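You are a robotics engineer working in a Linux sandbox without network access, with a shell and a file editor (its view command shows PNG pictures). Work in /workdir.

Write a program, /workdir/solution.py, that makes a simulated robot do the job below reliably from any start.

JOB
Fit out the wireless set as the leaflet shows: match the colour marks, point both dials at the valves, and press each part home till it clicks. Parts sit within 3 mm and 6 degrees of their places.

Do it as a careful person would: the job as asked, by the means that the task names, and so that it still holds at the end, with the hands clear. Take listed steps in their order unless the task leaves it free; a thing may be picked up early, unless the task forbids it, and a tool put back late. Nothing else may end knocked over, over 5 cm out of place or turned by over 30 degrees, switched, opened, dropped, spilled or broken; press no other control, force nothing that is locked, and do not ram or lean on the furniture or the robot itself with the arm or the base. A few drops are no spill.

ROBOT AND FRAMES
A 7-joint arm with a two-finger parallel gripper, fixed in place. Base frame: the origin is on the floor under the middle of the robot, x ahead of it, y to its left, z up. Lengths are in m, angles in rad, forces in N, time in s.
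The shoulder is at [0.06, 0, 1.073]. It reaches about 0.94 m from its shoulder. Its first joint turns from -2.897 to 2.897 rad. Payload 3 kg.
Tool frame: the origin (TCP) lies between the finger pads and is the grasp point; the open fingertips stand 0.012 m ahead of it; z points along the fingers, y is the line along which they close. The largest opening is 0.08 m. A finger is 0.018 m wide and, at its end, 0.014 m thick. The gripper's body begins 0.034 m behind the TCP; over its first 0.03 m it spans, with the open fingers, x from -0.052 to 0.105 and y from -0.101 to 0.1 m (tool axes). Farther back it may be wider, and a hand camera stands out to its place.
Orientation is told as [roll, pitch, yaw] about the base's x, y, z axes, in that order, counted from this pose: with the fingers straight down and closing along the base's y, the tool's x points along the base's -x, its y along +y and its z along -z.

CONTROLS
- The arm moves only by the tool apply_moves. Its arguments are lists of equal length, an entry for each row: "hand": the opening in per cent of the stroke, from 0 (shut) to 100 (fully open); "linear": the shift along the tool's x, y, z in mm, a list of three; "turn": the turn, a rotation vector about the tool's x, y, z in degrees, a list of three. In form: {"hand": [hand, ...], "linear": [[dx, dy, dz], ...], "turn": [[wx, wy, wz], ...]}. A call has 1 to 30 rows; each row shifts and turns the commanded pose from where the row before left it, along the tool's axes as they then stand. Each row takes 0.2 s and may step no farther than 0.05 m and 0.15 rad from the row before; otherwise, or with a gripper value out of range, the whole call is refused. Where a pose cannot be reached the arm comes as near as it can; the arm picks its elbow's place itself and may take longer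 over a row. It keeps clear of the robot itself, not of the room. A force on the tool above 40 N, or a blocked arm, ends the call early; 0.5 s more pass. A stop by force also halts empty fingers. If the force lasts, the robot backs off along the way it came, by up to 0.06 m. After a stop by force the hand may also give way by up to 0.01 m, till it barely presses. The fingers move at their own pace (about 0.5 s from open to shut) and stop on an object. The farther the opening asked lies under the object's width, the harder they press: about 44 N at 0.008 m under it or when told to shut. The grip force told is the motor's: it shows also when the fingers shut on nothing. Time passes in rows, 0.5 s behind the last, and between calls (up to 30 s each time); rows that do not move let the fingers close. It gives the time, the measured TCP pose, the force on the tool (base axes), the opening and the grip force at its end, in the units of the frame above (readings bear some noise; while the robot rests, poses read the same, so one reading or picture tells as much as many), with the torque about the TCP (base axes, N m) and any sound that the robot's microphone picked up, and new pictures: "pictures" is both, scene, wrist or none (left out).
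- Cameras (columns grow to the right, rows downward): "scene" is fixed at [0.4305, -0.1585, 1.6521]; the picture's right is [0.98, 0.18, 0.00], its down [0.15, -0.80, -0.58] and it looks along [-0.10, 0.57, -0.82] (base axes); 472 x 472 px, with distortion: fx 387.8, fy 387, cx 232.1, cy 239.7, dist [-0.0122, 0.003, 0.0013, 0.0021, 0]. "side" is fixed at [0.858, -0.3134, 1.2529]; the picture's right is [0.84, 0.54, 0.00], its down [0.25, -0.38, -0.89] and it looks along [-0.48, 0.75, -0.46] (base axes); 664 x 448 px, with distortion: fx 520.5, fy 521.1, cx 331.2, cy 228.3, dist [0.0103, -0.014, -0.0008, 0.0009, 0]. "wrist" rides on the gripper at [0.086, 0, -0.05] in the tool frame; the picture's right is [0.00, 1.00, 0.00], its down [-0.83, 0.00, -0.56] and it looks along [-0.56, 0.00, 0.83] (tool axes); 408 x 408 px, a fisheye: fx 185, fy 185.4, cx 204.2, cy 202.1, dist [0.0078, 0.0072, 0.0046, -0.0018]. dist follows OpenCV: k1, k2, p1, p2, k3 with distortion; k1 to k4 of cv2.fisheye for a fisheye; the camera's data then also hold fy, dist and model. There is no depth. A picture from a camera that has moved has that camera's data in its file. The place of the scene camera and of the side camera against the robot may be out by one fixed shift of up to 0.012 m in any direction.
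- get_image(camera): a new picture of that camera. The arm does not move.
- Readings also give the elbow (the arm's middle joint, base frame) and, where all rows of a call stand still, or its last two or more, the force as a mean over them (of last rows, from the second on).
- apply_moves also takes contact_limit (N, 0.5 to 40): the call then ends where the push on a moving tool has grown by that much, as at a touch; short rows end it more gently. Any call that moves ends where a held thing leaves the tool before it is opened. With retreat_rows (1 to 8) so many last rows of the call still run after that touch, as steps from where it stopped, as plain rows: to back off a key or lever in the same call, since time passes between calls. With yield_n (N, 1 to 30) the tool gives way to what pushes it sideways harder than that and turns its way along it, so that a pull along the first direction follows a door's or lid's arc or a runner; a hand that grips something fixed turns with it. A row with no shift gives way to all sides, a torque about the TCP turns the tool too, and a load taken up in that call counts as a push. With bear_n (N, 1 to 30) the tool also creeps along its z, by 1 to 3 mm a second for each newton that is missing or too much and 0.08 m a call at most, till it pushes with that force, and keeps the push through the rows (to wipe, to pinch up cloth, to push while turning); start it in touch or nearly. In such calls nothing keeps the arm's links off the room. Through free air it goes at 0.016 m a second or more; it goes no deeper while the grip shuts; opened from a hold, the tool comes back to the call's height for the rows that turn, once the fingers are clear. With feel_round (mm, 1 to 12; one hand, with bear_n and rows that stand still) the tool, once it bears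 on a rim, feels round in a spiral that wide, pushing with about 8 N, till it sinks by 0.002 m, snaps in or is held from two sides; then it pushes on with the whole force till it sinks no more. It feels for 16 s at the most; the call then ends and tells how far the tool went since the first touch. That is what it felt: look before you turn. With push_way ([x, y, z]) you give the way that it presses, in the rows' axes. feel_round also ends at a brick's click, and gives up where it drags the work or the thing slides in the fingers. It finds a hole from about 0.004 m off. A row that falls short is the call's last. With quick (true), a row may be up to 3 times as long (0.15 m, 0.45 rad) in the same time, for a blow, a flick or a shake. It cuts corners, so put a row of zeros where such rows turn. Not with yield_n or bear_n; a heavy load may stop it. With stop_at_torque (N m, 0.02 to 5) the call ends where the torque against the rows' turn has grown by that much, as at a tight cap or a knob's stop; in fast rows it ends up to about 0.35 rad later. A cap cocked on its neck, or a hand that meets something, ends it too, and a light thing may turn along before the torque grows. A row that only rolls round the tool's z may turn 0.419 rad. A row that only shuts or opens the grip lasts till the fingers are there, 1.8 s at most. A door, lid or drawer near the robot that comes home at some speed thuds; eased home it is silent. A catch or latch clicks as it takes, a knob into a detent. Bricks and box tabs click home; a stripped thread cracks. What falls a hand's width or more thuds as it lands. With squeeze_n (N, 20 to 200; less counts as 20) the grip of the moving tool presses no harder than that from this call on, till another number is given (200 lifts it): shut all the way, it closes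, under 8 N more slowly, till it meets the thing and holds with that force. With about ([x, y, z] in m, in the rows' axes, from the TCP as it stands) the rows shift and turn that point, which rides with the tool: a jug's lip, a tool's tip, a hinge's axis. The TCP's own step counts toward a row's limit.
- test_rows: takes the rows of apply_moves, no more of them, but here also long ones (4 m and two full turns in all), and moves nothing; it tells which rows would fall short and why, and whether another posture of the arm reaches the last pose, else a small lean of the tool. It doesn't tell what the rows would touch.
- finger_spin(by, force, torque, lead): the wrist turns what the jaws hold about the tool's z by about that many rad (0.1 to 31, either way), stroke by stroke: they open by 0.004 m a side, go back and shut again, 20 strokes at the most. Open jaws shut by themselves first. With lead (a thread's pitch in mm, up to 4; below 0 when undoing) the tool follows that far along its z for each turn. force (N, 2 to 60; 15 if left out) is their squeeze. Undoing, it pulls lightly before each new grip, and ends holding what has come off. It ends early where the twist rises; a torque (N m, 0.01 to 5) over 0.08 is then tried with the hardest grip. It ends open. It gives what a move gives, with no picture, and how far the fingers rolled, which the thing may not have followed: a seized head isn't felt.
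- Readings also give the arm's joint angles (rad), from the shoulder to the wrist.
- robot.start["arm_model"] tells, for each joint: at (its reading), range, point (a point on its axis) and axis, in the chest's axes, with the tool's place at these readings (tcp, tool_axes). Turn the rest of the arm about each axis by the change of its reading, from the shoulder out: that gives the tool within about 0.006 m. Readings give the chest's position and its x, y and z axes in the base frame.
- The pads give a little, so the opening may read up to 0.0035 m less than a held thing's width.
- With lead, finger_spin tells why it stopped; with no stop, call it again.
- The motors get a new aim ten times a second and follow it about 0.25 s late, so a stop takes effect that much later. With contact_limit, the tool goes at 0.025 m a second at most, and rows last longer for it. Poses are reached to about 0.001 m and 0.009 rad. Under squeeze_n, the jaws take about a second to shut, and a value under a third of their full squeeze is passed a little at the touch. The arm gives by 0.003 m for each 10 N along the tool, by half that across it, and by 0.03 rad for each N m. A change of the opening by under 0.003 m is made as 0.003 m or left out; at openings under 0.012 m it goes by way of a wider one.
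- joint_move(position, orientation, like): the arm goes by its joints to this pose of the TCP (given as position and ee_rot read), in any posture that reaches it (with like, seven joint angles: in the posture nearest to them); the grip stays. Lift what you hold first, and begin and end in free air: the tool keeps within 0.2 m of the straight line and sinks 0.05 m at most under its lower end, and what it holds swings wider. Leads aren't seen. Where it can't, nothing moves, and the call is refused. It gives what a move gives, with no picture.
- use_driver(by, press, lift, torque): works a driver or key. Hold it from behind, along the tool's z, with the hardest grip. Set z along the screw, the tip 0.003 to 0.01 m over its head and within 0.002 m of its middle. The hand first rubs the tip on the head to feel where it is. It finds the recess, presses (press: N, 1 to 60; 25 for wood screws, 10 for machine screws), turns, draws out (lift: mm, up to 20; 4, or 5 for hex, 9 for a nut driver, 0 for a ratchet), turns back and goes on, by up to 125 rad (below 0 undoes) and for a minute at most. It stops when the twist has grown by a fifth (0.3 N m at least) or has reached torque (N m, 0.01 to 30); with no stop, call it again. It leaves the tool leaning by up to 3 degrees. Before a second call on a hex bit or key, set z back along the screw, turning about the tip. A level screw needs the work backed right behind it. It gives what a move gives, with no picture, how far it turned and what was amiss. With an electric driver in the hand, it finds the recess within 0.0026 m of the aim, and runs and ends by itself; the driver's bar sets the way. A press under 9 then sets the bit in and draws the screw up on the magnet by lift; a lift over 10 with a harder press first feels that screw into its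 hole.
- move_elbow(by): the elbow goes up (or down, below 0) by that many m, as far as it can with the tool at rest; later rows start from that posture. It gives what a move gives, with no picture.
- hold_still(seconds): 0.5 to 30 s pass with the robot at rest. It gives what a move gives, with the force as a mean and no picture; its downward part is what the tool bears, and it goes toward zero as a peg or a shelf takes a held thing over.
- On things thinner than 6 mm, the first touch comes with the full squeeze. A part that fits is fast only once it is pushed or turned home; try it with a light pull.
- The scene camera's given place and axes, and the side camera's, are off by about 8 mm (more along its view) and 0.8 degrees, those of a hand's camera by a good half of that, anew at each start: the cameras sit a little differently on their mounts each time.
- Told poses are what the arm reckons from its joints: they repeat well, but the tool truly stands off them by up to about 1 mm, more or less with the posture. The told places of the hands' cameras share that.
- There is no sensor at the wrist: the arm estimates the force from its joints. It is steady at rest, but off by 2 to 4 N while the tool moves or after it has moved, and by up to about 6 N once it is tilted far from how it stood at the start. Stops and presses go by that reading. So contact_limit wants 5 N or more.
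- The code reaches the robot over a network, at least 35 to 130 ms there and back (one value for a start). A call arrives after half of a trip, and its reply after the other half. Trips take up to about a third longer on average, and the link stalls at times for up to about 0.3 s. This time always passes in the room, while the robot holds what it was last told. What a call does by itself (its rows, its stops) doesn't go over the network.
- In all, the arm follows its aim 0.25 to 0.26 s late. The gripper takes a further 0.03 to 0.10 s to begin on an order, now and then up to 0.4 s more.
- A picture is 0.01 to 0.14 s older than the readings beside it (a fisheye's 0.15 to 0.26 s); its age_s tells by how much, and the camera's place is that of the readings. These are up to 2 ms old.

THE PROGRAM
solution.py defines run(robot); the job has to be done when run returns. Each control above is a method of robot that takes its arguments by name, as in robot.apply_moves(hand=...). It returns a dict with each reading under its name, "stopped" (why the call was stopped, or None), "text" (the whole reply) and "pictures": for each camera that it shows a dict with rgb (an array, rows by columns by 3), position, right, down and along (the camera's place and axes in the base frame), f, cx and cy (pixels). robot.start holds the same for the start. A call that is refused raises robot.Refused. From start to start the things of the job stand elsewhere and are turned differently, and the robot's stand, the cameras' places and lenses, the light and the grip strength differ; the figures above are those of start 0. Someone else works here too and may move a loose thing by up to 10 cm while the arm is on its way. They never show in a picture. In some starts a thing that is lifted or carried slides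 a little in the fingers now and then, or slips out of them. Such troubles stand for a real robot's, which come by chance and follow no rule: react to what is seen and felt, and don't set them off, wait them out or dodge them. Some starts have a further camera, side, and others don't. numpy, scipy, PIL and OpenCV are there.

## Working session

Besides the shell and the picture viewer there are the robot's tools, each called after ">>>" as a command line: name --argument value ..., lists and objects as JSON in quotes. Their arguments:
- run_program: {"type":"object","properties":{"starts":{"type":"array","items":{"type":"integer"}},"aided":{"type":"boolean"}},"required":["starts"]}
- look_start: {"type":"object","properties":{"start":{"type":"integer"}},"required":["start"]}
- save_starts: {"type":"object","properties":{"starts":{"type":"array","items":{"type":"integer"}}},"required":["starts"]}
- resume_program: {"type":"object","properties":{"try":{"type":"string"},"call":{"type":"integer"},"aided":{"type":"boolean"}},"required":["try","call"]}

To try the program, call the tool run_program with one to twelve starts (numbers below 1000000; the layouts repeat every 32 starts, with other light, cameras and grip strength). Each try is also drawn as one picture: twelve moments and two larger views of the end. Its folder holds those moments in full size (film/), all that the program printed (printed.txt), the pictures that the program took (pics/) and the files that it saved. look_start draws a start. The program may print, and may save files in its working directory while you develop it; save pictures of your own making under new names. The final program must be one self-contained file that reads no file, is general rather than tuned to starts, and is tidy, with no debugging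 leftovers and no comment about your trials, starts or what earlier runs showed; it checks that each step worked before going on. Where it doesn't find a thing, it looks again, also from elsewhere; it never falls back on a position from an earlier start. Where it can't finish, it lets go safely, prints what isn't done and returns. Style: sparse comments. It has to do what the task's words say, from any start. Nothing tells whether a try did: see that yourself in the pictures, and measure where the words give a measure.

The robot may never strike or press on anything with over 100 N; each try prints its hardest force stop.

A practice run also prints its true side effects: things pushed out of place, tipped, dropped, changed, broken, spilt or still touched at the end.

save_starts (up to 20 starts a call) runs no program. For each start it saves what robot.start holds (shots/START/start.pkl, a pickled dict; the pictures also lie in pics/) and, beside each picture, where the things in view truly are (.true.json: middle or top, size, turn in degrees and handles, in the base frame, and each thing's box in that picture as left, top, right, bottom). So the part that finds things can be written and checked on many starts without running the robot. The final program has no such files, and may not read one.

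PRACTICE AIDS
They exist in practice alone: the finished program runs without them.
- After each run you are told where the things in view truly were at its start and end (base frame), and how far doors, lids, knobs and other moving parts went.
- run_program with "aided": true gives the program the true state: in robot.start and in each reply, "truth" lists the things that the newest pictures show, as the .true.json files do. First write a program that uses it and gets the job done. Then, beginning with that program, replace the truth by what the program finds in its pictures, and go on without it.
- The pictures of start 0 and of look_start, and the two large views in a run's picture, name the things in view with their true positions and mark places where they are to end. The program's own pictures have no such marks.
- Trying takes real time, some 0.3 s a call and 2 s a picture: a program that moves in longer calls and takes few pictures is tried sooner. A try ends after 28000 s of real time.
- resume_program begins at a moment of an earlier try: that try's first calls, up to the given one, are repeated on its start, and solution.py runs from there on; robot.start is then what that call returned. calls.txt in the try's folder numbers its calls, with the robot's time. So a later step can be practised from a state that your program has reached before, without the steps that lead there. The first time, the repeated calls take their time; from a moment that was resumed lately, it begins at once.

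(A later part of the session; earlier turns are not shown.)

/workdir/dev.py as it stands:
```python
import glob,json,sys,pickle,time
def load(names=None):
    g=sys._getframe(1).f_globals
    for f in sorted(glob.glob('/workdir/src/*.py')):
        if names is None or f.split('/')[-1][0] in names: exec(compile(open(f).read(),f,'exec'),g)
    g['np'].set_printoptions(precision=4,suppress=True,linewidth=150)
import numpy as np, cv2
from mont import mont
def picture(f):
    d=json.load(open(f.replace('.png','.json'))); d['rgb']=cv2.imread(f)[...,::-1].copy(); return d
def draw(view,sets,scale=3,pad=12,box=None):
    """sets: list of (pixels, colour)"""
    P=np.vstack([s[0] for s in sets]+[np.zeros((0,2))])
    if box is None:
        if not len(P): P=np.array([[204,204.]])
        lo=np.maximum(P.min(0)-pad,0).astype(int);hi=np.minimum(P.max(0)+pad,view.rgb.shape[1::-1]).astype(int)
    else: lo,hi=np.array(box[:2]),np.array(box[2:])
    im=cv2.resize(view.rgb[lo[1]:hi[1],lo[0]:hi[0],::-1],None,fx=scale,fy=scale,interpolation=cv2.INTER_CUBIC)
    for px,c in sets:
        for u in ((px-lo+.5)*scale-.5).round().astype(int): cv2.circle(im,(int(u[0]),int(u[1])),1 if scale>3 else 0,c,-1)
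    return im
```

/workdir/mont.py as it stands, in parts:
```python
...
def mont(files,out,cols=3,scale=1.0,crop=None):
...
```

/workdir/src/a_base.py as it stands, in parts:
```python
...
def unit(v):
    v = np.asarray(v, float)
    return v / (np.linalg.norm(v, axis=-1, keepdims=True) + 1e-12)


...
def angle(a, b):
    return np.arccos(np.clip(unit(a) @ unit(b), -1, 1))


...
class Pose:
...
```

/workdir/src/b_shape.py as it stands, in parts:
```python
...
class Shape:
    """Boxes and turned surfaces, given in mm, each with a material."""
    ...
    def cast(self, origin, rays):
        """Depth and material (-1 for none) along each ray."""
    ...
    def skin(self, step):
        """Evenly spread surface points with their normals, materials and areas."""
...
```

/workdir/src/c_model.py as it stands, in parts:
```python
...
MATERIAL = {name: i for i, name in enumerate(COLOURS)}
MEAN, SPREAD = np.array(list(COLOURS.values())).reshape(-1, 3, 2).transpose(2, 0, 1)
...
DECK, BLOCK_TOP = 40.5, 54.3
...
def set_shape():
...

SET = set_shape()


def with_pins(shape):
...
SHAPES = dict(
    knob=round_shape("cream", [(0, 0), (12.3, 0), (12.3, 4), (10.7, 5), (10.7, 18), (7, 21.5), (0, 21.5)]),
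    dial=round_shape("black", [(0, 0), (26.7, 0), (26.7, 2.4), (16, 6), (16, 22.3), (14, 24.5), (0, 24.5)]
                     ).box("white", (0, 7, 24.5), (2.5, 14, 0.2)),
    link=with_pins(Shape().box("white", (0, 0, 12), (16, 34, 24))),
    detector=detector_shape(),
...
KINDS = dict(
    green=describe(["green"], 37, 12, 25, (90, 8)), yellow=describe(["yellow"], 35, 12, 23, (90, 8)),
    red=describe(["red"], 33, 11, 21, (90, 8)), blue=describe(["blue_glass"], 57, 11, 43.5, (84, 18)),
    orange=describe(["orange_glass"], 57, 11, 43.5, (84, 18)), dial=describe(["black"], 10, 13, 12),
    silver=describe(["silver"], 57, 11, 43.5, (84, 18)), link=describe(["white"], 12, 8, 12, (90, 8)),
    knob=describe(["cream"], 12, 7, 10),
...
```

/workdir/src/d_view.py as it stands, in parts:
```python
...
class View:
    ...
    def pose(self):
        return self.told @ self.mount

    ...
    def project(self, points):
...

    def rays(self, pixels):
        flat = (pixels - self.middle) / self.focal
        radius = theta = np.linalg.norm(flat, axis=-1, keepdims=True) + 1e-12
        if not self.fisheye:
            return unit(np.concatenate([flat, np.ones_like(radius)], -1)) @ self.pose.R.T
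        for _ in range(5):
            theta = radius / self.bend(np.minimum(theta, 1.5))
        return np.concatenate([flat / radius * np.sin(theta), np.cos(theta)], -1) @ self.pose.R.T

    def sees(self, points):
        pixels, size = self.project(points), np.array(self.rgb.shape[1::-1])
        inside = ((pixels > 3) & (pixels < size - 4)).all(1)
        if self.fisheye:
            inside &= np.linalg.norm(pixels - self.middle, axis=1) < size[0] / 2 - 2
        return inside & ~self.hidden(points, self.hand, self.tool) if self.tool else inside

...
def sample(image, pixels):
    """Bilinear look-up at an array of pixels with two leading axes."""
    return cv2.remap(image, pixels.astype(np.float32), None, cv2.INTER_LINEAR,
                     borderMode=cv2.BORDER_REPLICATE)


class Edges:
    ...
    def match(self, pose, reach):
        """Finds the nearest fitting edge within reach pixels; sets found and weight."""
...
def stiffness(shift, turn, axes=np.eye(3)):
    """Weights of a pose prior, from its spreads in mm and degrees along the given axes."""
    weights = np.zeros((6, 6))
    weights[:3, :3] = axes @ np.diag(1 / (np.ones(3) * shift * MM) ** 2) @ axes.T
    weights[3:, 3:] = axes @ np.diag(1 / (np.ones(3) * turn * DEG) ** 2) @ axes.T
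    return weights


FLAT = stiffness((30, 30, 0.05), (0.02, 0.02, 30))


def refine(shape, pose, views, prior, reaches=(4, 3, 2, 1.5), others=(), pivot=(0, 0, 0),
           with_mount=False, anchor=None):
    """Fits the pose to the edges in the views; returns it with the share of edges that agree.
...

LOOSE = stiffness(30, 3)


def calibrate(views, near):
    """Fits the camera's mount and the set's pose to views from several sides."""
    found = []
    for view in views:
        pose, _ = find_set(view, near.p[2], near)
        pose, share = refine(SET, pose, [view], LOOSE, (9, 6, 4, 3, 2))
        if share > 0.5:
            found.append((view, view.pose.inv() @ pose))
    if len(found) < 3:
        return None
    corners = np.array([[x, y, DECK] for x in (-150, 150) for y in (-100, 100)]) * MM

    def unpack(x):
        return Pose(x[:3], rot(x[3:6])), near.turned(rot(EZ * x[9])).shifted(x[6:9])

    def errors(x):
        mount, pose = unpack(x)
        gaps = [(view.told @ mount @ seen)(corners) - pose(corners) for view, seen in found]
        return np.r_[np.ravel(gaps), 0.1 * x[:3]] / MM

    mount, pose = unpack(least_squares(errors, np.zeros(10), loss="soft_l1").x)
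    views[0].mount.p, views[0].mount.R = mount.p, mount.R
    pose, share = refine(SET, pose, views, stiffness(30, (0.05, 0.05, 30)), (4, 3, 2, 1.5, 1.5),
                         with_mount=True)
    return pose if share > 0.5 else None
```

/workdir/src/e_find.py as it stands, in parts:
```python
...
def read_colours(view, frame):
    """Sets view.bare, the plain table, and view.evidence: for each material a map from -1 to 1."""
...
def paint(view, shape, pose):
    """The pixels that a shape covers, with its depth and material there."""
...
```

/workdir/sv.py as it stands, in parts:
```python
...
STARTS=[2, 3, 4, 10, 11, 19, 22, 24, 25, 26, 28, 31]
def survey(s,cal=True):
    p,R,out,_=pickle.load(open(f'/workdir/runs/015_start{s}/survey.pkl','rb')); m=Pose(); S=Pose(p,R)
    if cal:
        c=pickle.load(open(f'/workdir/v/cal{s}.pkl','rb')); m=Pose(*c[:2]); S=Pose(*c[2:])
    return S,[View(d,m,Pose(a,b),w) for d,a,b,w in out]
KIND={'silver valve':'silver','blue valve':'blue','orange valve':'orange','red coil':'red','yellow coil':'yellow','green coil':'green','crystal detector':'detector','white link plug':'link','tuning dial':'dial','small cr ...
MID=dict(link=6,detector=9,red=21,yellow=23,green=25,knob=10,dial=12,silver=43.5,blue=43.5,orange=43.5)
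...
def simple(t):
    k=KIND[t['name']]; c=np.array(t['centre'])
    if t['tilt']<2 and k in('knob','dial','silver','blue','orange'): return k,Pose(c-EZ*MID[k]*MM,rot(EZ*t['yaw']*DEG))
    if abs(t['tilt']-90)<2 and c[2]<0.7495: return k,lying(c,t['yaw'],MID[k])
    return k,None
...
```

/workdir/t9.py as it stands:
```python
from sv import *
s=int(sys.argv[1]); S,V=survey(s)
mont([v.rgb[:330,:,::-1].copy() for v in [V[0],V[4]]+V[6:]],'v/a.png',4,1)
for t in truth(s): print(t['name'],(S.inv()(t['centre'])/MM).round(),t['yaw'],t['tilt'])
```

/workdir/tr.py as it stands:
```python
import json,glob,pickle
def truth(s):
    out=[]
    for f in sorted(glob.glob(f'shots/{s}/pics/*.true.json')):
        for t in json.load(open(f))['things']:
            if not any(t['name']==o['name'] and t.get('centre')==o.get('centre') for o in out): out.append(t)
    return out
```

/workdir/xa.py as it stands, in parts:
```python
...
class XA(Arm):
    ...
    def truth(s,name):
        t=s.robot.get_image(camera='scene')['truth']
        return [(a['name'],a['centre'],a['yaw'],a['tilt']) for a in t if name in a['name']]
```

```bash
cd /workdir && cat > t12.py <<'E'
from sv import *
ims=[]
for s in [int(a) for a in sys.argv[1:]]:
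    S,V=survey(s); t0=time.time()
    for v in V: read_colours(v,S)
    T=[simple(t) for t in truth(s)]
    known=[(SET,S),(Shape().box('brown',(0,0,19),(330,222,38)),S)]+[(SHAPES[k],Pose(p,R)) for k,p,R in pickle.load(open(f'v/found10.pkl','rb')) if s==10 and k not in('link','detector')]
    cell=5*MM; xs=np.arange(-.7,.7,cell); ys=np.arange(-.5,.3,cell); zs=np.array([3,10,22,32,44,58,74,92,112,135,160,190,220])*MM
    P=S(np.stack(np.meshgrid(xs,ys,zs,indexing='ij'),-1)); free=np.zeros(P.shape[:3],int); seen=free.copy()
    for v in V:
        rays=v.rays(np.dstack(np.meshgrid(np.arange(408.),np.arange(408.)))); down=np.maximum(-rays[...,2],.02); h=v.pose.p[2]-S.p[2]
        D=np.where(v.bare,h/down,0); wood=ndimage.binary_opening(v.evidence[MATERIAL['wood']]>0,iterations=2); D=np.where(wood,(h-.02)/down,D)
        for sh,p in known:
            at,d,m=paint(v,sh,p); K=np.zeros((408,408),np.float32); K[at]=d; K=np.where(K>0,K,cv2.dilate(K,np.ones((5,5)))); D=np.where((K>0)&((D==0)|(K<D)),K,D)
        D*=v.seen
        px=np.clip(v.project(P)+.5,0,407).astype(int); u,w=px[...,0],px[...,1]; d=np.linalg.norm(P-v.pose.p,axis=-1)
        free+=d<D[w,u]; seen+=v.seen[w,u]
    occ=(free==0)
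    H1=np.where((~occ).any(2),zs[(~occ).argmax(2)],.25); H2=((occ&(seen>=2))*zs).max(2)
    for H in (H1,H2):
        im=cv2.applyColorMap(np.uint8(np.sqrt(H.T[::-1]/.25)*255),cv2.COLORMAP_TURBO); im=cv2.resize(im,None,fx=3,fy=3,interpolation=0)
        for t in truth(s):
            c=S.inv()(t['centre']); cv2.circle(im,(int((c[0]+.7)/cell*3),int((.3-c[1])/cell*3)),3,(255,255,255),-1)
        ims.append(im)
    print(time.time()-t0)
mont(ims,'v/a.png',2,1)
E
python3 t12.py 10 24
```

```text
8.06022834777832
7.182068586349487
```

View /workdir/v/a.png

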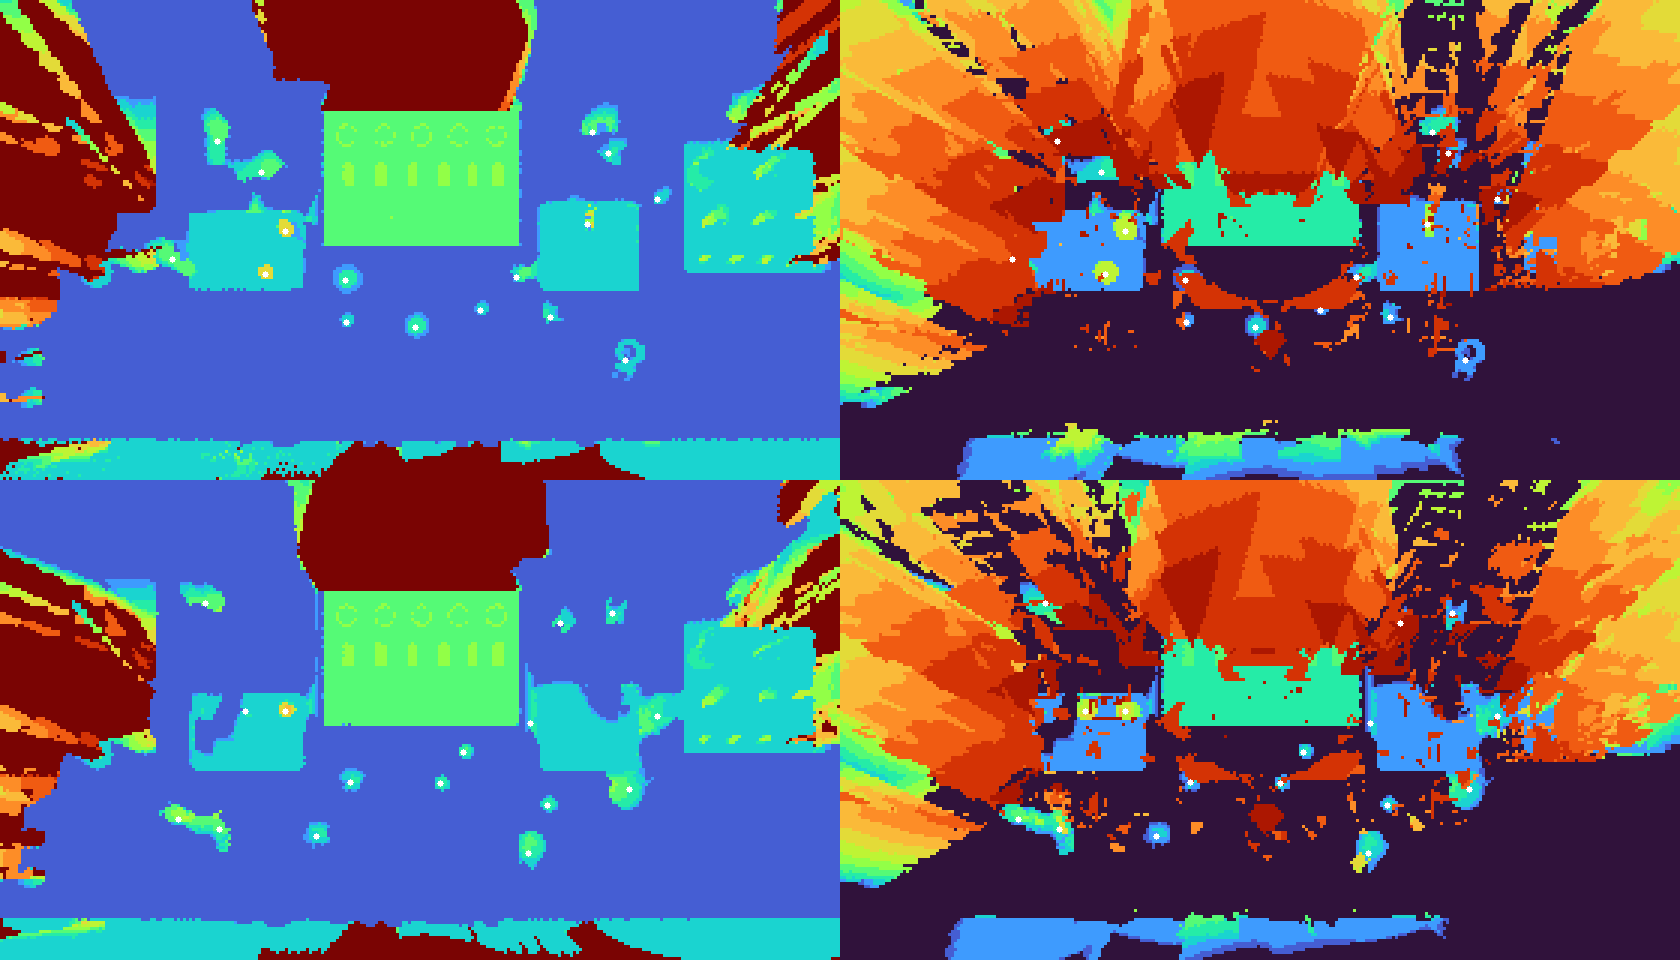

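```bash
cd /workdir && cat > src/e_find.py <<'E'


# ---------------------------------------------------------------- reading the table

def blur(image, sigma):
    return cv2.GaussianBlur(image.astype(np.float32), (0, 0), sigma)


def disc(radius):
    return cv2.getStructuringElement(cv2.MORPH_ELLIPSE, (2 * radius + 1,) * 2)


def read_colours(view, frame, usual=None):
    """Sets view.bare, the plain table, and view.evidence: for each material a map from -1 to 1.

    Returns the table's colour; usual is that colour from an earlier picture."""
    height, width = view.rgb.shape[:2]
    log = np.log(blur(view.rgb, 0.5) + 12)
    colour = np.dstack([log.mean(2), log[..., 0] - log[..., 1], log[..., 2] - log[..., 1]])
    soft = blur(colour, 0.8)
    contrast = np.sqrt(np.maximum(blur(soft ** 2, 1.5) - blur(soft, 1.5) ** 2, 0).sum(2))
    pixels = np.dstack(np.meshgrid(np.arange(0, width, 2), np.arange(0, height, 2))) + 0.5
    rays = view.rays(pixels.reshape(-1, 2))
    depth = (frame.p[2] - view.pose.p[2]) / np.minimum(rays[:, 2], -0.02)
    ground = view.pose.p + rays * depth[:, None]
    x, y, _ = frame.inv()(ground).T
    nearby = (np.abs(x) < 0.42) & (y < 0.11) & (y > -0.43) & ((np.abs(x) > 0.23) | (y < -0.14))
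    maps = np.c_[view.sees(ground), nearby * (depth / view.focal[0]) ** 2]
    seen, area = cv2.split(cv2.resize(maps.reshape(*pixels.shape), (width, height)))
    view.seen = ndimage.binary_erosion(seen > 0.5, iterations=2)

    base, leeway = (np.array([4.8, 0, 0]), [1, 0.25, 0.25]) if usual is None else (usual, [0.8, 0.08, 0.08])
    grey = view.seen & (np.abs(soft - base) < leeway).all(2)
    grain = np.percentile(contrast[grey], 20) if grey.any() else 0.01
    smooth = ndimage.binary_opening(grey & (contrast < 0.018 + 1.3 * grain), iterations=2)
    labels, _ = ndimage.label(smooth)
    bare = (np.bincount(labels.ravel(), (area * smooth).ravel()) > 0.0015)[labels] & smooth
    base = np.median(soft[bare], axis=0) if bare.any() else base
    coarse = cv2.resize(np.dstack([soft, np.ones_like(contrast)]) * bare[..., None], None,
                        fx=0.25, fy=0.25, interpolation=cv2.INTER_AREA)
    local = blur(coarse, 4) + 0.1 * blur(coarse, 12) + 1e-3 * np.r_[base, 1]
    colour -= cv2.resize(local[..., :3] / local[..., 3:], (width, height))

    likely = np.array([(1 + (((colour - mean) / spread) ** 2).sum(2) / 6) ** -4.5 / spread.prod()
                       for mean, spread in zip(np.float32(MEAN), np.float32(SPREAD))])
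    busy = np.clip((contrast - grain) / 0.06, 0.02, 1)
    likely[[MATERIAL[name] for name in ("silver", "glass", "brass")]] *= busy
    likely[MATERIAL["table"]] *= 1.3 - busy
    otherwise = 0.05 * likely.sum(0) + 0.25 * likely[:3].sum(0) + 0.3
    view.evidence = np.clip(np.log(likely / otherwise) / 2, -1, 1) * view.seen
    plain = view.evidence[:2].max(0) > 0
    view.bare = ndimage.binary_dilation(bare, iterations=12, mask=plain | bare)
    return base


def paint(view, shape, pose):
    """The pixels that a shape covers, with its depth and material there."""
    size = np.array(view.rgb.shape[1::-1])
    points = pose(shape.skin(12)[0])
    pixels = view.project(points[(points - view.pose.p) @ view.pose.R[:, 2] > 0])
    low = np.clip(pixels.min(0, initial=1e3) - 8, 0, size).astype(int)
    high = np.clip(pixels.max(0, initial=-1e3) + 8, low, size).astype(int)
    u, v = (a.ravel() for a in np.mgrid[low[0]:high[0], low[1]:high[1]])
    depth, material = shape.cast(pose.inv()(view.pose.p), view.rays(np.c_[u, v] + 0.0) @ pose.R)
    hit = material >= 0
    return (v[hit], u[hit]), depth[hit], material[hit]


class Terrain:
    """Heights of whatever stands on the table, carved out by the pictures."""

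    CELL, CORNER, SIZE = 4 * MM, np.array([-0.8, -0.56]), (400, 230)
    LEVELS = np.array([2, 10, 21, 30, 42, 56, 72, 90, 110, 135, 160, 190]) * MM
    TALL, BOARD = 0.23, 0.02

    def __init__(self, frame):
        self.frame = frame
        self.places = self.CORNER + np.dstack(np.indices(self.SIZE)) * self.CELL
        self.height = np.full(self.SIZE, self.TALL)
        self.wood = np.zeros(self.SIZE)
        self.table = self.boards = np.zeros(self.SIZE, bool)

    def cells(self, points):
        index = np.rint((self.frame.inv()(points)[..., :2] - self.CORNER) / self.CELL)
        return tuple(np.moveaxis(np.clip(index, 0, np.array(self.SIZE) - 1).astype(int), -1, 0))

    def points(self, where, z):
        return self.frame(np.c_[self.places[where], np.full(where.sum(), z)])

    def carve(self, view, chassis):
        wood = ndimage.binary_opening(view.evidence[MATERIAL["wood"]] > 0, iterations=2)
        deck = np.zeros(wood.shape, bool)
        deck[paint(view, PLINTH, chassis)[0]] = True
        floor = np.select([deck & view.seen, view.bare, wood], [DECK * MM, 0, self.BOARD], 1)
        for z in self.LEVELS:
            where = self.height > z
            self.height[where] = np.where(floor[view.pixels(self.points(where, z))] < z, z,
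                                          self.height[where])
        where = self.height > self.BOARD
        points = self.points(where, self.BOARD)
        at = view.pixels(points)
        self.wood[where] += (wood[at] - 0.5) * view.seen[at] / ((points - view.pose.p) ** 2).sum(1)

    def outline(self):
        """Finds the table's extent and the wooden boards on it."""
        def hull(mask):
            corners = cv2.convexHull(np.argwhere(mask)[:, ::-1].astype(np.int32))
            return cv2.fillConvexPoly(np.zeros(self.SIZE, np.uint8), corners, 1) > 0

        self.table = hull(ndimage.binary_opening(self.height < 5 * MM, iterations=4))
        wood = (self.wood > 5) & (self.height > self.BOARD) & self.table
        labels, count = ndimage.label(ndimage.binary_opening(wood, iterations=2))
        for mask in (labels == label for label in range(1, count + 1)):
            if mask.sum() * self.CELL ** 2 > 0.004:
                self.boards = self.boards | hull(mask)
        front = self.places[self.table][:, 1].min()
        self.height[self.places[..., 1] < front + 0.02] = self.LEVELS[0]

    def clear(self, shape, pose, margin):
        """Forgets a thing that is known by its model."""
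        mask = np.zeros(self.SIZE, np.uint8)
        mask[self.cells(pose(shape.skin(3)[0]))] = 1
        self.height[cv2.dilate(mask, disc(round(margin / self.CELL))) > 0] = self.LEVELS[0]

    def floor(self):
        return np.maximum(np.where(self.height > 5 * MM, self.height, 0), self.boards * self.BOARD)

    def exposed(self):
        """Where a loose part may lie: on the table, with open ground around it."""
        low = blur((self.floor() < 0.05) & self.table, 0.03 / self.CELL) > 0.45
        return low & ndimage.binary_erosion(self.table, iterations=3)


# ---------------------------------------------------------------- finding the parts

class Search:
    """Looks for parts in what the things that are known leave unexplained."""

    LEVELS = np.array([10, 25, 45, 65]) * MM

    def __init__(self, views, terrain, known):
        self.views, self.terrain, self.known = views, terrain, []
        self.table = terrain.frame.p[2]
        self.depth = [np.where(view.seen, np.inf, 0) for view in views]
        self.claimed = [np.zeros(view.seen.shape, np.float32) for view in views]
        for shape, pose in known:
            self.explain(shape, pose)

    def explain(self, shape, pose):
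        self.known.append((shape, pose))
        for view, depth, claimed in zip(self.views, self.depth, self.claimed):
            at, distance, material = paint(view, shape, pose)
            fits = np.zeros_like(claimed)
            fits[at] = np.maximum(view.evidence[(material, *at)], 0.3)
            depth[at] = np.minimum(depth[at], distance)
            np.maximum(claimed, cv2.dilate(fits, disc(1)), out=claimed)

    def read(self, index, points, materials):
        """Evidence for these materials at these points, and how clearly they are seen."""
        view = self.views[index]
        v, u = view.pixels(points)
        square = ((points - view.pose.p) ** 2).sum(-1)
        free = square < self.depth[index][v, u] ** 2
        evidence = view.evidence[materials, v, u] - self.claimed[index][v, u]
        return np.maximum(evidence, -1) * free, free / square

    def blobs(self, kind, where, count):
        """The likeliest places of a kind among the marked cells of the terrain."""
        terrain = self.terrain
        near = cv2.dilate(np.uint8(where), disc(8)) > 0
        points = terrain.points(near, 0)[:, None] + self.LEVELS[:, None] * EZ
        materials = np.array([MATERIAL[name] for name in KINDS[kind].looks])[:, None, None]
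        total, weight = 0.0, 2.0
        for index in range(len(self.views)):
            evidence, clear = self.read(index, points, materials)
            total, weight = total + (evidence.max(0) + 0.5) * clear, weight + clear
        plan = np.zeros((*terrain.SIZE, len(self.LEVELS)))
        plan[near] = np.maximum(total / weight, 0)
        sigma = KINDS[kind].blob * MM / terrain.CELL
        strength = (blur(plan, sigma) - blur(plan, 2.5 * sigma)) * where[..., None]
        peaks = np.argwhere((strength == ndimage.maximum_filter(strength, 7)) & (strength > 0.04))
        peaks = peaks[np.argsort(-strength[tuple(peaks.T)])[:count]]
        return [terrain.frame([*terrain.places[i, j], self.LEVELS[k]]) for i, j, k in peaks]

    def nearest(self, place, count):
        around = place + np.vstack([np.eye(3), -np.eye(3)]) * 0.01
        clear = [self.read(index, around, 0)[1].mean() for index in range(len(self.views))]
        return [index for index in np.argsort(clear)[::-1][:count] if clear[index] > 0]

    def agreement(self, shape, p, R, chosen):
        """How much of the shape's surface has its colour in the views, for an array of poses."""
        points, normals, materials, areas = shape.skin(7)
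        world = points @ R.transpose(0, 2, 1) + p[:, None]
        total, whole = 0.0, 1e-9
        for index in chosen:
            eye = np.einsum("nji,nj->ni", R, self.views[index].pose.p - p)
            facing = areas * np.maximum(unit(eye) @ normals.T, 0)
            evidence, clear = self.read(index, world, materials)
            total += (facing * evidence * clear).sum(1)
            whole += areas.sum() / 4 * np.mean(clear)
        return total / whole

    def settle(self, kind, place, rest, chosen):
        """The best pose near a place that rests in the given way (None: in any way)."""
        shape, middle = SHAPES[kind], KINDS[kind].middle
        random, count, spread = np.random.default_rng(0), 120 if rest else 500, np.ones(6)
        if rest:
            R = rot(np.linspace(0, 2 * np.pi, count)[:, None] * EZ) @ rest.R
            spread[2:5] = not rest.level, 0, 0
            place = np.r_[place[:2], self.table + rest.height] if rest.level else place
        else:
            R = Rotation.random(count, random_state=0).as_matrix()
        centres = place + (R @ (middle - KINDS[kind].spot)
                           + random.normal(size=(count, 3)) * 3 * MM) * spread[:3]
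        for scale in (1, 0.7, 0.5, 0.3, 0.2, 0.1):
            p = centres - R @ middle
            lowest = (R[:, 2] @ shape.skin(7)[0].T).min(1) + p[:, 2] - self.table
            score = self.agreement(shape, p, R, chosen) + 30 * np.minimum(lowest + 2 * MM, 0)
            order = np.argsort(-score)
            best = score[order[0]], Pose(p[order[0]], R[order[0]])
            parents = order[(np.linspace(0, 1, count // 3) ** 2 * 12 * scale).astype(int)]
            noise = random.normal(size=(len(parents), 6)) * spread * scale
            noise[0] = 0
            centres = centres[parents] + noise[:, :3] * 6 * MM
            R = rot(noise[:, 3:] * 0.3) @ R[parents]
        return best

    def pointer(self, pose, chosen):
        """The dial's pose turned to where its white line lies."""
        turns = rot(np.arange(0, 360, 3)[:, None] * DEG * EZ)
        line = np.c_[np.zeros(8), np.linspace(5, 13, 8), np.full(8, 24.5)] * MM
        points, bright = pose(line @ turns.transpose(0, 2, 1)), 0.0
        for index in chosen:
            view = self.views[index]
            grey = sample(view.image, view.project(points)).mean(2)
            bright += (grey * self.read(index, points, 0)[1]).mean(1)
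        bright = ndimage.gaussian_filter1d(bright, 1, mode="wrap") \
            - ndimage.gaussian_filter1d(bright, 8, mode="wrap")
        return pose @ Pose(R=turns[bright.argmax()])

    def examine(self, kind, place):
        """The pose of a part at a place, with a merit of about 1 for a good match."""
        chosen, best = self.nearest(place, 4), (0.0, None)
        views = [self.views[index] for index in chosen]
        others = [(shape, pose) for shape, pose in self.known
                  if shape in SHAPES.values() and np.linalg.norm(pose.p - place) < 0.1]
        tries = [(*self.settle(kind, place, rest, chosen), rest)
                 for rest in KINDS[kind].rests + [None] if chosen]
        for score, pose, rest in tries:
            if score < max(0.03, 0.6 * max(t[0] for t in tries)):
                continue
            prior = stiffness(10, 15) if not rest else FLAT if rest.level else UPRIGHT
            for reaches in (3, 2), (2, 1.5):
                pose = self.pointer(pose, chosen) if kind == "dial" else pose
                pose, share = refine(SHAPES[kind], pose, views, prior, reaches, others,
                                     KINDS[kind].middle)
            score = self.agreement(SHAPES[kind], pose.p[None], pose.R[None], chosen)[0]
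            merit = np.sqrt(max(score, 0) * share) * (1 if rest else 0.92)
            if DEBUG: print('      ',kind,None if not rest else rest.level,round(score,2),round(share,2))
            best = max(best, (merit, pose), key=lambda t: t[0])
        return best

    def find(self, kind, count, where):
        """Up to count poses of a kind among the marked cells, the best first."""
        tries = [self.examine(kind, place) for place in self.blobs(kind, where, count + 2)]
        found, middle = [], KINDS[kind].middle
        for merit, pose in sorted(tries, key=lambda t: -t[0]):
            if DEBUG and pose: print('  ',kind,round(merit,2),(self.terrain.frame.inv()(pose(middle))/MM).round())
            if merit > 0.2 and len(found) < count and all(
                    np.linalg.norm(pose(middle) - other(middle)) > 0.018 for other in found):
                found.append(pose)
                self.explain(SHAPES[kind], pose)
        return found


DEBUG = False
E
python3 - <<'E'
s=open('/workdir/src/d_view.py').read()
s=s.replace("""    def rays(self, pixels):""","""    def pixels(self, points):
        \"\"\"Rows and columns of the pixels that show the points.\"\"\"
        u, v = np.moveaxis((self.project(points) + 0.5).astype(int), -1, 0)
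        return np.clip(v, 0, self.rgb.shape[0] - 1), np.clip(u, 0, self.rgb.shape[1] - 1)

    def rays(self, pixels):""")
s=s.replace("""FLAT = stiffness((30, 30, 0.05), (0.02, 0.02, 30))
""","""FLAT = stiffness((30, 30, 0.05), (0.02, 0.02, 30))
UPRIGHT = stiffness(30, (0.02, 0.02, 30))
LOOSE = stiffness(30, 3)
""").replace("""LOOSE = stiffness(30, 3)


def calibrate""","def calibrate")
open('/workdir/src/d_view.py','w').write(s)
s=open('/workdir/src/c_model.py').read()
s=s.replace("SET = set_shape()\n","SET = set_shape()\nPLINTH = Shape().box(\"brown\", (0, 0, 18), (330, 221, 36))\n")
open('/workdir/src/c_model.py','w').write(s)
E
cat > t11.py <<'E'
from sv import *
import sv; sv.DEBUG='d' in sys.argv
ss=[int(a) for a in sys.argv[1:] if a.isdigit()] or STARTS
ims=[]
for s in ss:
    S,V=survey(s); t0=time.time(); V=[V[0],V[4]]+V[6:]; G=Terrain(S); base=read_colours(V[0],S)
    for v in V: read_colours(v,S,base); G.carve(v,S)
    G.outline(); G.clear(PLINTH,S,.008); W=G.exposed()
    t1=time.time(); F=Search(V,G,[(SET,S),(PLINTH,S)]); T=truth(s); out=[]; res=[]
    for k in KINDS:
        tt=[t for t in T if KIND[t['name']]==k]; ps=F.find(k,len(tt),W); res+=[(k,p.p,p.R) for p in ps]
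        for p in ps: G.clear(SHAPES[k],p,.012)
        for t in tt:
            if not ps: out.append(k+':MISSING'); continue
            p=min(ps,key=lambda p:np.linalg.norm(p(EZ*MID[k]*MM)-t['centre'])); e=(p(EZ*MID[k]*MM)-t['centre'])/MM
            tilt=angle(p.R[:,2],EZ)/DEG; 
            if 88<t['tilt']<92: dy=(np.arctan2(-p.R[1,2],-p.R[0,2])/DEG-t['yaw']+180)%360-180
            elif k=='dial': dy=(np.arctan2(p.R[1,0],p.R[0,0])/DEG-t['yaw']+180)%360-180
            else: dy=0
            bad=np.linalg.norm(e)>4 or abs(tilt-t['tilt'])>4 or abs(dy)>5
            if bad: out.append(f"{k}: e{e.round(1)} tilt {tilt:.0f}/{t['tilt']} dy {dy:.0f};")
    print(s,f'{t1-t0:.1f}s {time.time()-t1:.1f}s',' '.join(out),flush=True)
    pickle.dump((res,G.height,G.boards,G.table),open(f'v/found{s}.pkl','wb'))
    im=cv2.applyColorMap(np.uint8(np.sqrt(G.floor().T[::-1]/.25)*255),cv2.COLORMAP_TURBO); im[~W.T[::-1]]//=2
    for t in T:
        i,j=G.cells(np.array(t['centre'])); cv2.circle(im,(int(i),229-int(j)),1,(255,255,255),-1)
    cv2.putText(im,str(s),(5,220),0,.5,(255,255,255)); ims.append(im)
mont(ims,'v/a.png',4,1)
E
python3 t11.py
```

```text
2 3.9s 14.0s yellow: e[-2.3 24.7 -0.7] tilt 90/90 dy 168; link: e[-188.7  -73.4   -0.7] tilt 90/90 dy -132; knob:MISSING knob:MISSING knob:MISSING detector: e[-117.8  312.9   53.6] tilt 0/89 dy 171;
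3 3.4s 14.7s green:MISSING blue: e[-360.7 -307.9   29. ] tilt 66/0 dy 0; silver: e[231.8 -19.2 -33.3] tilt 84/0 dy 0; silver: e[231.8  46.8 -33.3] tilt 84/0 dy 0; link: e[167.5  -4.9 -17.3] tilt 90/0 dy 0; knob:MISSING knob:MISSING knob:MISSING detector: e[-373.4  335.8   47.1] tilt 21/89 dy -167;
4 4.1s 13.8s blue: e[-411.1 -330.9    7.3] tilt 144/0 dy 0; silver: e[194.4 -93.7 -13.1] tilt 136/0 dy 0; silver: e[-159.6   22.6  -32.9] tilt 84/0 dy 0; knob:MISSING knob:MISSING knob:MISSING
10 3.1s 14.1s silver: e[-90.7 127.8 -29.3] tilt 103/0 dy 0; link: e[ -6.8 -86.5   0.2] tilt 90/90 dy 178; knob:MISSING knob:MISSING knob:MISSING detector: e[-758.1   98.    78.8] tilt 0/89 dy -169;
11 3.5s 10.9s yellow: e[-0.6  0.6  0.2] tilt 90/90 dy 77; orange: e[-0.5  0.3  4. ] tilt 0/0 dy 0; silver: e[2.9 0.8 0.4] tilt 11/0 dy 0; silver: e[ 79.9 -14.2   0.4] tilt 11/0 dy 0; link: e[ 57.5 366.    0.2] tilt 90/90 dy 94; knob:MISSING knob:MISSING knob:MISSING detector: e[-50.7 674.8  71.6] tilt 0/89 dy 155;
19 2.8s 11.8s silver: e[ -21.9 -149.8  -27.4] tilt 103/0 dy 0; link: e[-437.7  -51.1   -0. ] tilt 90/90 dy 115; knob:MISSING knob:MISSING knob:MISSING
22 3.8s 15.2s green:MISSING link: e[-137.  -189.1    0.2] tilt 90/90 dy 23; knob:MISSING knob:MISSING knob:MISSING
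24 4.0s 15.0s green: e[-1.8  6.9 -1.1] tilt 90/90 dy -36; yellow: e[-1.1  3.  -1.1] tilt 90/90 dy -19; blue: e[ -48.3 -455.2   40.8] tilt 122/0 dy 0; silver: e[ 925.6 -395.   -16.2] tilt 101/84 dy 0; silver: e[ 719.6 -443.   -49.2] tilt 101/0 dy 0; silver: e[ 889.6 -335.   -16.2] tilt 101/84 dy 0; link: e[-153.9  -82.9    3.5] tilt 55/90 dy 132; knob:MISSING knob:MISSING knob:MISSING
25 3.7s 15.2s yellow: e[0.2 0.3 0. ] tilt 90/90 dy 6; silver: e[156.6  28.9 -32.9] tilt 84/0 dy 0; silver: e[112.6  77.9 -32.9] tilt 84/0 dy 0; link: e[-307.9  -33.7    0. ] tilt 90/90 dy 143; knob:MISSING knob:MISSING knob:MISSING
26 4.3s 12.8s silver: e[-128.2  320.1    0.8] tilt 84/84 dy 0; silver: e[-282.2  130.1  -32.2] tilt 84/0 dy 0; silver: e[-243.2  199.1  -32.2] tilt 84/0 dy 0; knob:MISSING knob:MISSING knob:MISSING
28 2.8s 12.3s green:MISSING silver: e[-111.9 -223.8  -31.6] tilt 83/0 dy 0; silver: e[ -82.9 -149.8  -31.6] tilt 83/0 dy 0; knob:MISSING knob:MISSING knob:MISSING detector: e[-457.5   -3.9   87. ] tilt 149/89 dy -57;
31 4.2s 11.1s red: e[-0.8  2.9 -0.6] tilt 90/90 dy 20; silver: e[ 405.1 -426.7  -25.7] tilt 122/0 dy 0; silver: e[ 143.1 -383.7    7.3] tilt 122/84 dy 0; silver: e[ 408.1 -361.7  -25.7] tilt 122/0 dy 0; link: e[-211.4  226.5   11.9] tilt 0/90 dy 54; link: e[-135.4   94.5   11.9] tilt 0/90 dy -47; knob:MISSING knob:MISSING knob:MISSING
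```

View /workdir/v/a.png

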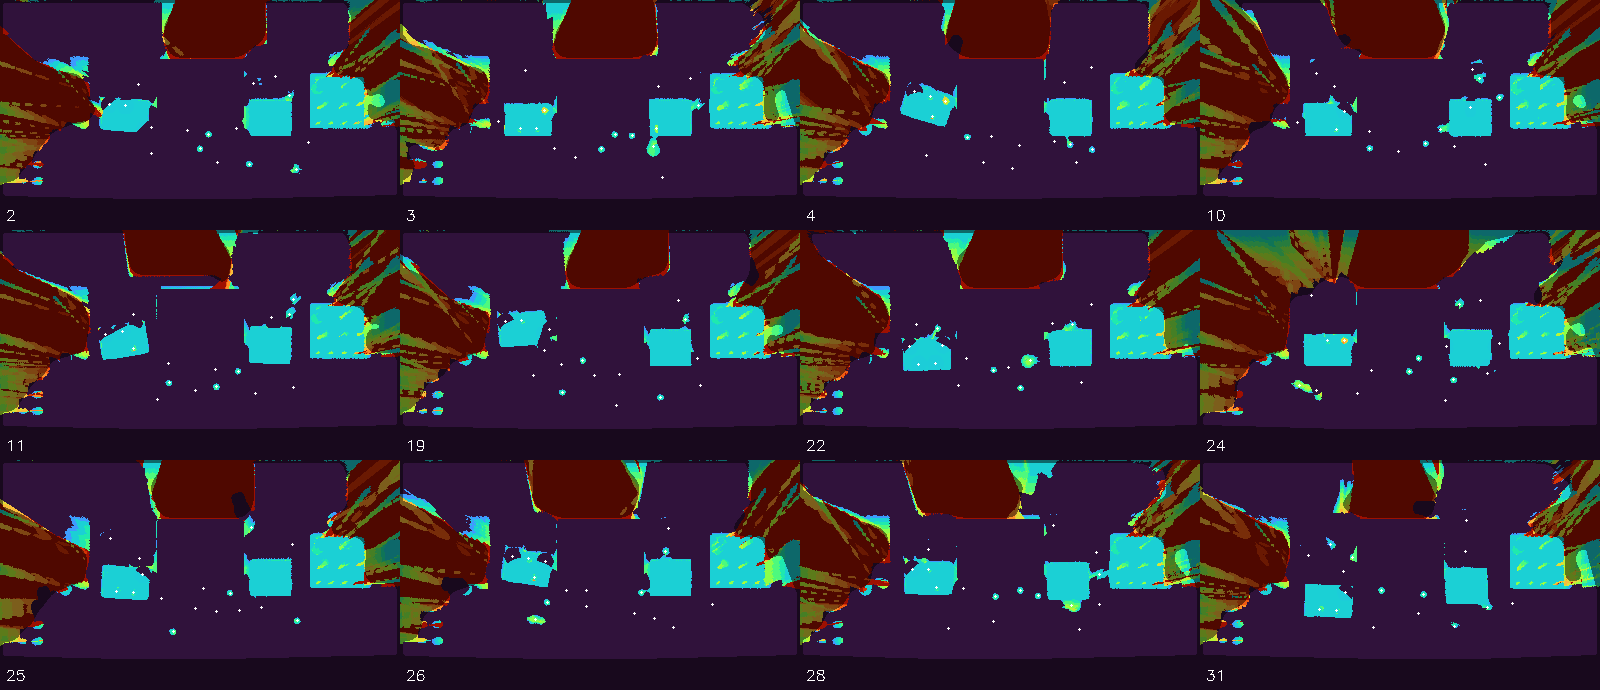

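```bash
cd /workdir && python3 t11.py 3 d 2>&1 | head -150; python3 t9.py 3
```

```text
       green None 0.09 0.23
       green None 0.16 0.27
       green None 0.08 0.31
   green 0.19 [-729. -338.   42.]
   green 0.15 [-768. -321.   25.]
   green 0.13 [-696. -337.   59.]
       yellow True 0.46 0.82
       yellow None 0.48 0.8
       yellow False 0.12 0.1
       yellow None -0.01 0.15
       yellow None 0.09 0.15
   yellow 0.62 [360.  43.   8.]
   yellow 0.11 [724. -98.  28.]
   yellow 0.11 [747. -91.  27.]
       red True 0.59 0.71
       red None 0.59 0.72
       red None 0.0 0.13
   red 0.65 [ 248. -352.    8.]
       blue False 0.31 0.57
       blue None 0.34 0.62
       blue True 0.47 0.22
       blue None 0.53 0.6
       blue True 0.74 0.32
       blue None 0.46 0.55
   blue 0.51 [  85. -445.   80.]
   blue 0.48 [ -82. -468.   18.]
   blue 0.42 [-224.  -86.   53.]
       orange True 0.65 0.69
       orange None 0.67 0.68
       orange None 0.14 0.39
       orange True 0.03 0.26
   orange 0.67 [-410. -130.   18.]
   orange 0.22 [493. -62.  22.]
   orange 0.08 [-545.  -80.   17.]
       dial True 0.98 0.9
       dial None 0.95 0.91
       dial True 0.86 0.93
       dial None 0.85 0.92
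       dial True 0.92 0.1
       dial None 0.96 0.37
       dial None 0.31 0.47
   dial 0.94 [-102. -271.   12.]
   dial 0.89 [-184. -235.   12.]
   dial 0.55 [-109. -427.   96.]
   dial 0.35 [ 634. -139.   66.]
       silver True 0.44 0.84
       silver None 0.43 0.85
       silver True 0.1 0.2
       silver None 0.25 0.17
   silver 0.6 [-303.   76.   18.]
   silver 0.19 [530. 119.  12.]
       link False 0.41 0.42
       link True 0.68 0.69
       link None 0.66 0.69
       link False 1.03 0.37
       link None 1.03 0.33
       link False 0.27 0.7
       link None 0.25 0.34
       link False 0.77 0.2
       link True 0.79 0.22
       link None 0.84 0.32
   link 0.69 [231.   5.   8.]
   link 0.61 [-542. -164.   59.]
   link 0.48 [-453.   98.   18.]
   link 0.43 [ 224. -157.   31.]
       knob True 1.1 0.0
       knob None 1.06 0.0
       knob True 1.05 0.0
       knob None 1.03 0.0
       knob True 1.12 0.0
       knob None 1.12 0.0
       knob True 0.77 0.0
       knob None 0.83 0.0
       knob None 0.37 0.0
       detector False 0.46 0.09
       detector None 0.41 0.36
       detector False 0.28 0.37
       detector True 0.22 0.1
       detector None 0.66 0.35
       detector True 0.32 0.53
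       detector None 0.28 0.53
   detector 0.44 [  55. -439.   61.]
   detector 0.41 [394. -59.   9.]
   detector 0.35 [-105. -427.   85.]
3 4.9s 14.9s green:MISSING blue: e[-360.7 -307.9   29. ] tilt 66/0 dy 0; silver: e[231.8 -19.2 -33.3] tilt 84/0 dy 0; silver: e[231.8  46.8 -33.3] tilt 84/0 dy 0; link: e[167.5  -4.9 -17.3] tilt 90/0 dy 0; knob:MISSING knob:MISSING knob:MISSING detector: e[-373.4  335.8   47.1] tilt 21/89 dy -167;
silver valve [-322. -156.   51.] -90.0 0
blue valve [-223.  -84.   51.] -90.0 0
silver valve [-302.   77.   18.] 58.0 84
orange valve [-410. -128.   18.] 94.0 84
silver valve [-256. -156.   51.] -90.0 0
red coil [ 250. -352.    9.] 67.0 90
yellow coil [361.  44.   9.] 91.0 90
green coil [ 212. -230.    9.] 1.0 90
crystal detector [392. -64.   9.] 145.0 89
white link plug [ 225. -157.   26.] -90.0 0
white link plug [232.  11.   9.] 8.0 90
tuning dial [-183. -234.   12.] -10.0 0
tuning dial [-101. -270.   12.] 66.0 0
small cream knob [  58. -180.   10.] 148.0 0
small cream knob [ 127. -184.   10.] -23.0 0
small cream knob [   5. -238.   10.] 38.0 0
```

View /workdir/v/a.png

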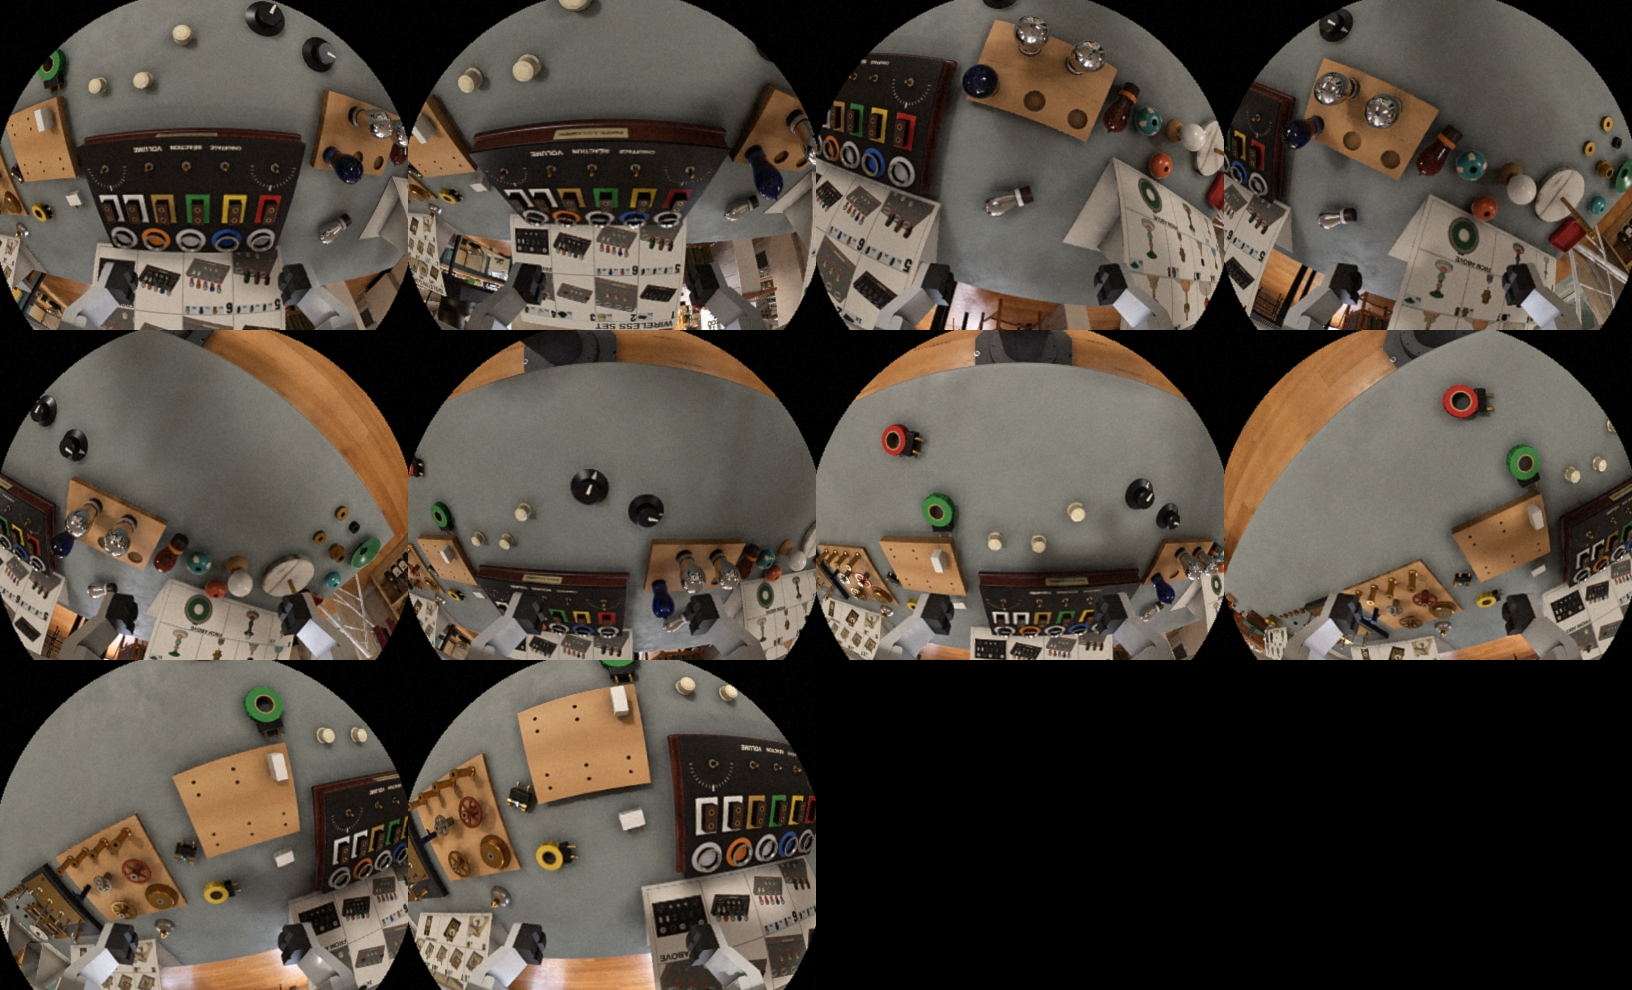

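```bash
cd /workdir && cat > t8.py <<'E'
from sv import *
ims=[]
for s,i,names in[(3,6,('silver','white','blue_glass')),(3,12,('green','white','black')),(22,11,('green','white','cream')),(28,11,('green','white','cream')),(24,8,('silver','white','blue_glass')),(31,7,('silver','white','blue_glass'))]:
    S,V=survey(s); v=V[i]; read_colours(v,S,read_colours(V[0],S)); E=v.evidence; e=lambda *n:np.max([E[MATERIAL[k]] for k in n],0)
    f=lambda *a:(np.dstack(a)*127+128).astype(np.uint8)[:260]
    im=v.rgb[:,:,::-1].copy()
    ims+=[im[:260],f(*[e(n) for n in names])]
mont(ims,'v/a.png',4,1)
E
python3 t8.py; cat t7.py
```

```text
from sv import *
from collections import defaultdict
D=defaultdict(list); names=list(MATERIAL); ims=[]
for s in STARTS:
    S,V=survey(s); things=[];kinds=[]
    for t in truth(s):
        k,P=simple(t)
        if P is None and k in('silver','blue','orange') and t['tilt']<90:
            c=np.array(t['centre']); vs=sorted([v for v in V if v.sees(c[None])[0]],key=lambda v:np.linalg.norm(v.pose.p-c))[:3]
            P,sh=max([refine(SHAPES[k],lying(c,a,43.5,84),vs,stiffness(1,(1,1,10)),(3,2),pivot=(0,0,.0435)) for a in range(0,360,20)],key=lambda a:a[1])
        if P is not None: things.append((SHAPES[k],P)); kinds.append(k)
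    for v in V:
        v.shade=np.array([5,0,0.]); F=colour_features(v,S.p[2])
        near=[i for i,(sh,P) in enumerate(things) if np.linalg.norm(P.p-v.pose.p)<.38]
        th=[(things[i][0],refine(*things[i],[v],stiffness((1.5,1.5,.1),.1),(2,1.5))[0]) for i in near]
        M,W=render(v,th+[(SET,S)])
        for j,i in enumerate(near):
            for m in np.unique(M[W==j]):
                mask=(M==m)&(W==j); e=ndimage.binary_erosion(mask)
                D[kinds[i],names[m]].append(F[e if names[m]!='brass' and e.sum()>.15*mask.sum() else mask])
        g=np.random.rand(400,3)*[.8,.09,0]+[-.4,-.42,0]; g=S(g); g=g[v.sees(g)]; px=v.project(g).round().astype(int); D['-','table'].append(F[px[:,1],px[:,0]])
        g=np.random.rand(100,3)*[.11,.04,0]+[.21,-.14,.018]; g=S(g); g=g[v.sees(g)]; px=v.project(g).round().astype(int); D['-','wood'].append(F[px[:,1],px[:,0]])
        ring=ndimage.binary_dilation((W>=0)&(W<len(near)),iterations=6)&~ndimage.binary_dilation(W>=0,iterations=2); D['-','ring'].append(F[ring])
D={k:np.vstack(v) for k,v in D.items()}; pickle.dump(D,open('v/col.pkl','wb'))
for k in sorted(D,key=lambda k:k[::-1]):
    q=np.percentile(D[k],[10,50,90],axis=0); print('%-9s %-12s %6d'%(*k,len(D[k])),' | '.join('%5.2f %5.2f %5.2f'%tuple(q[:,i]) for i in range(4)))
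```

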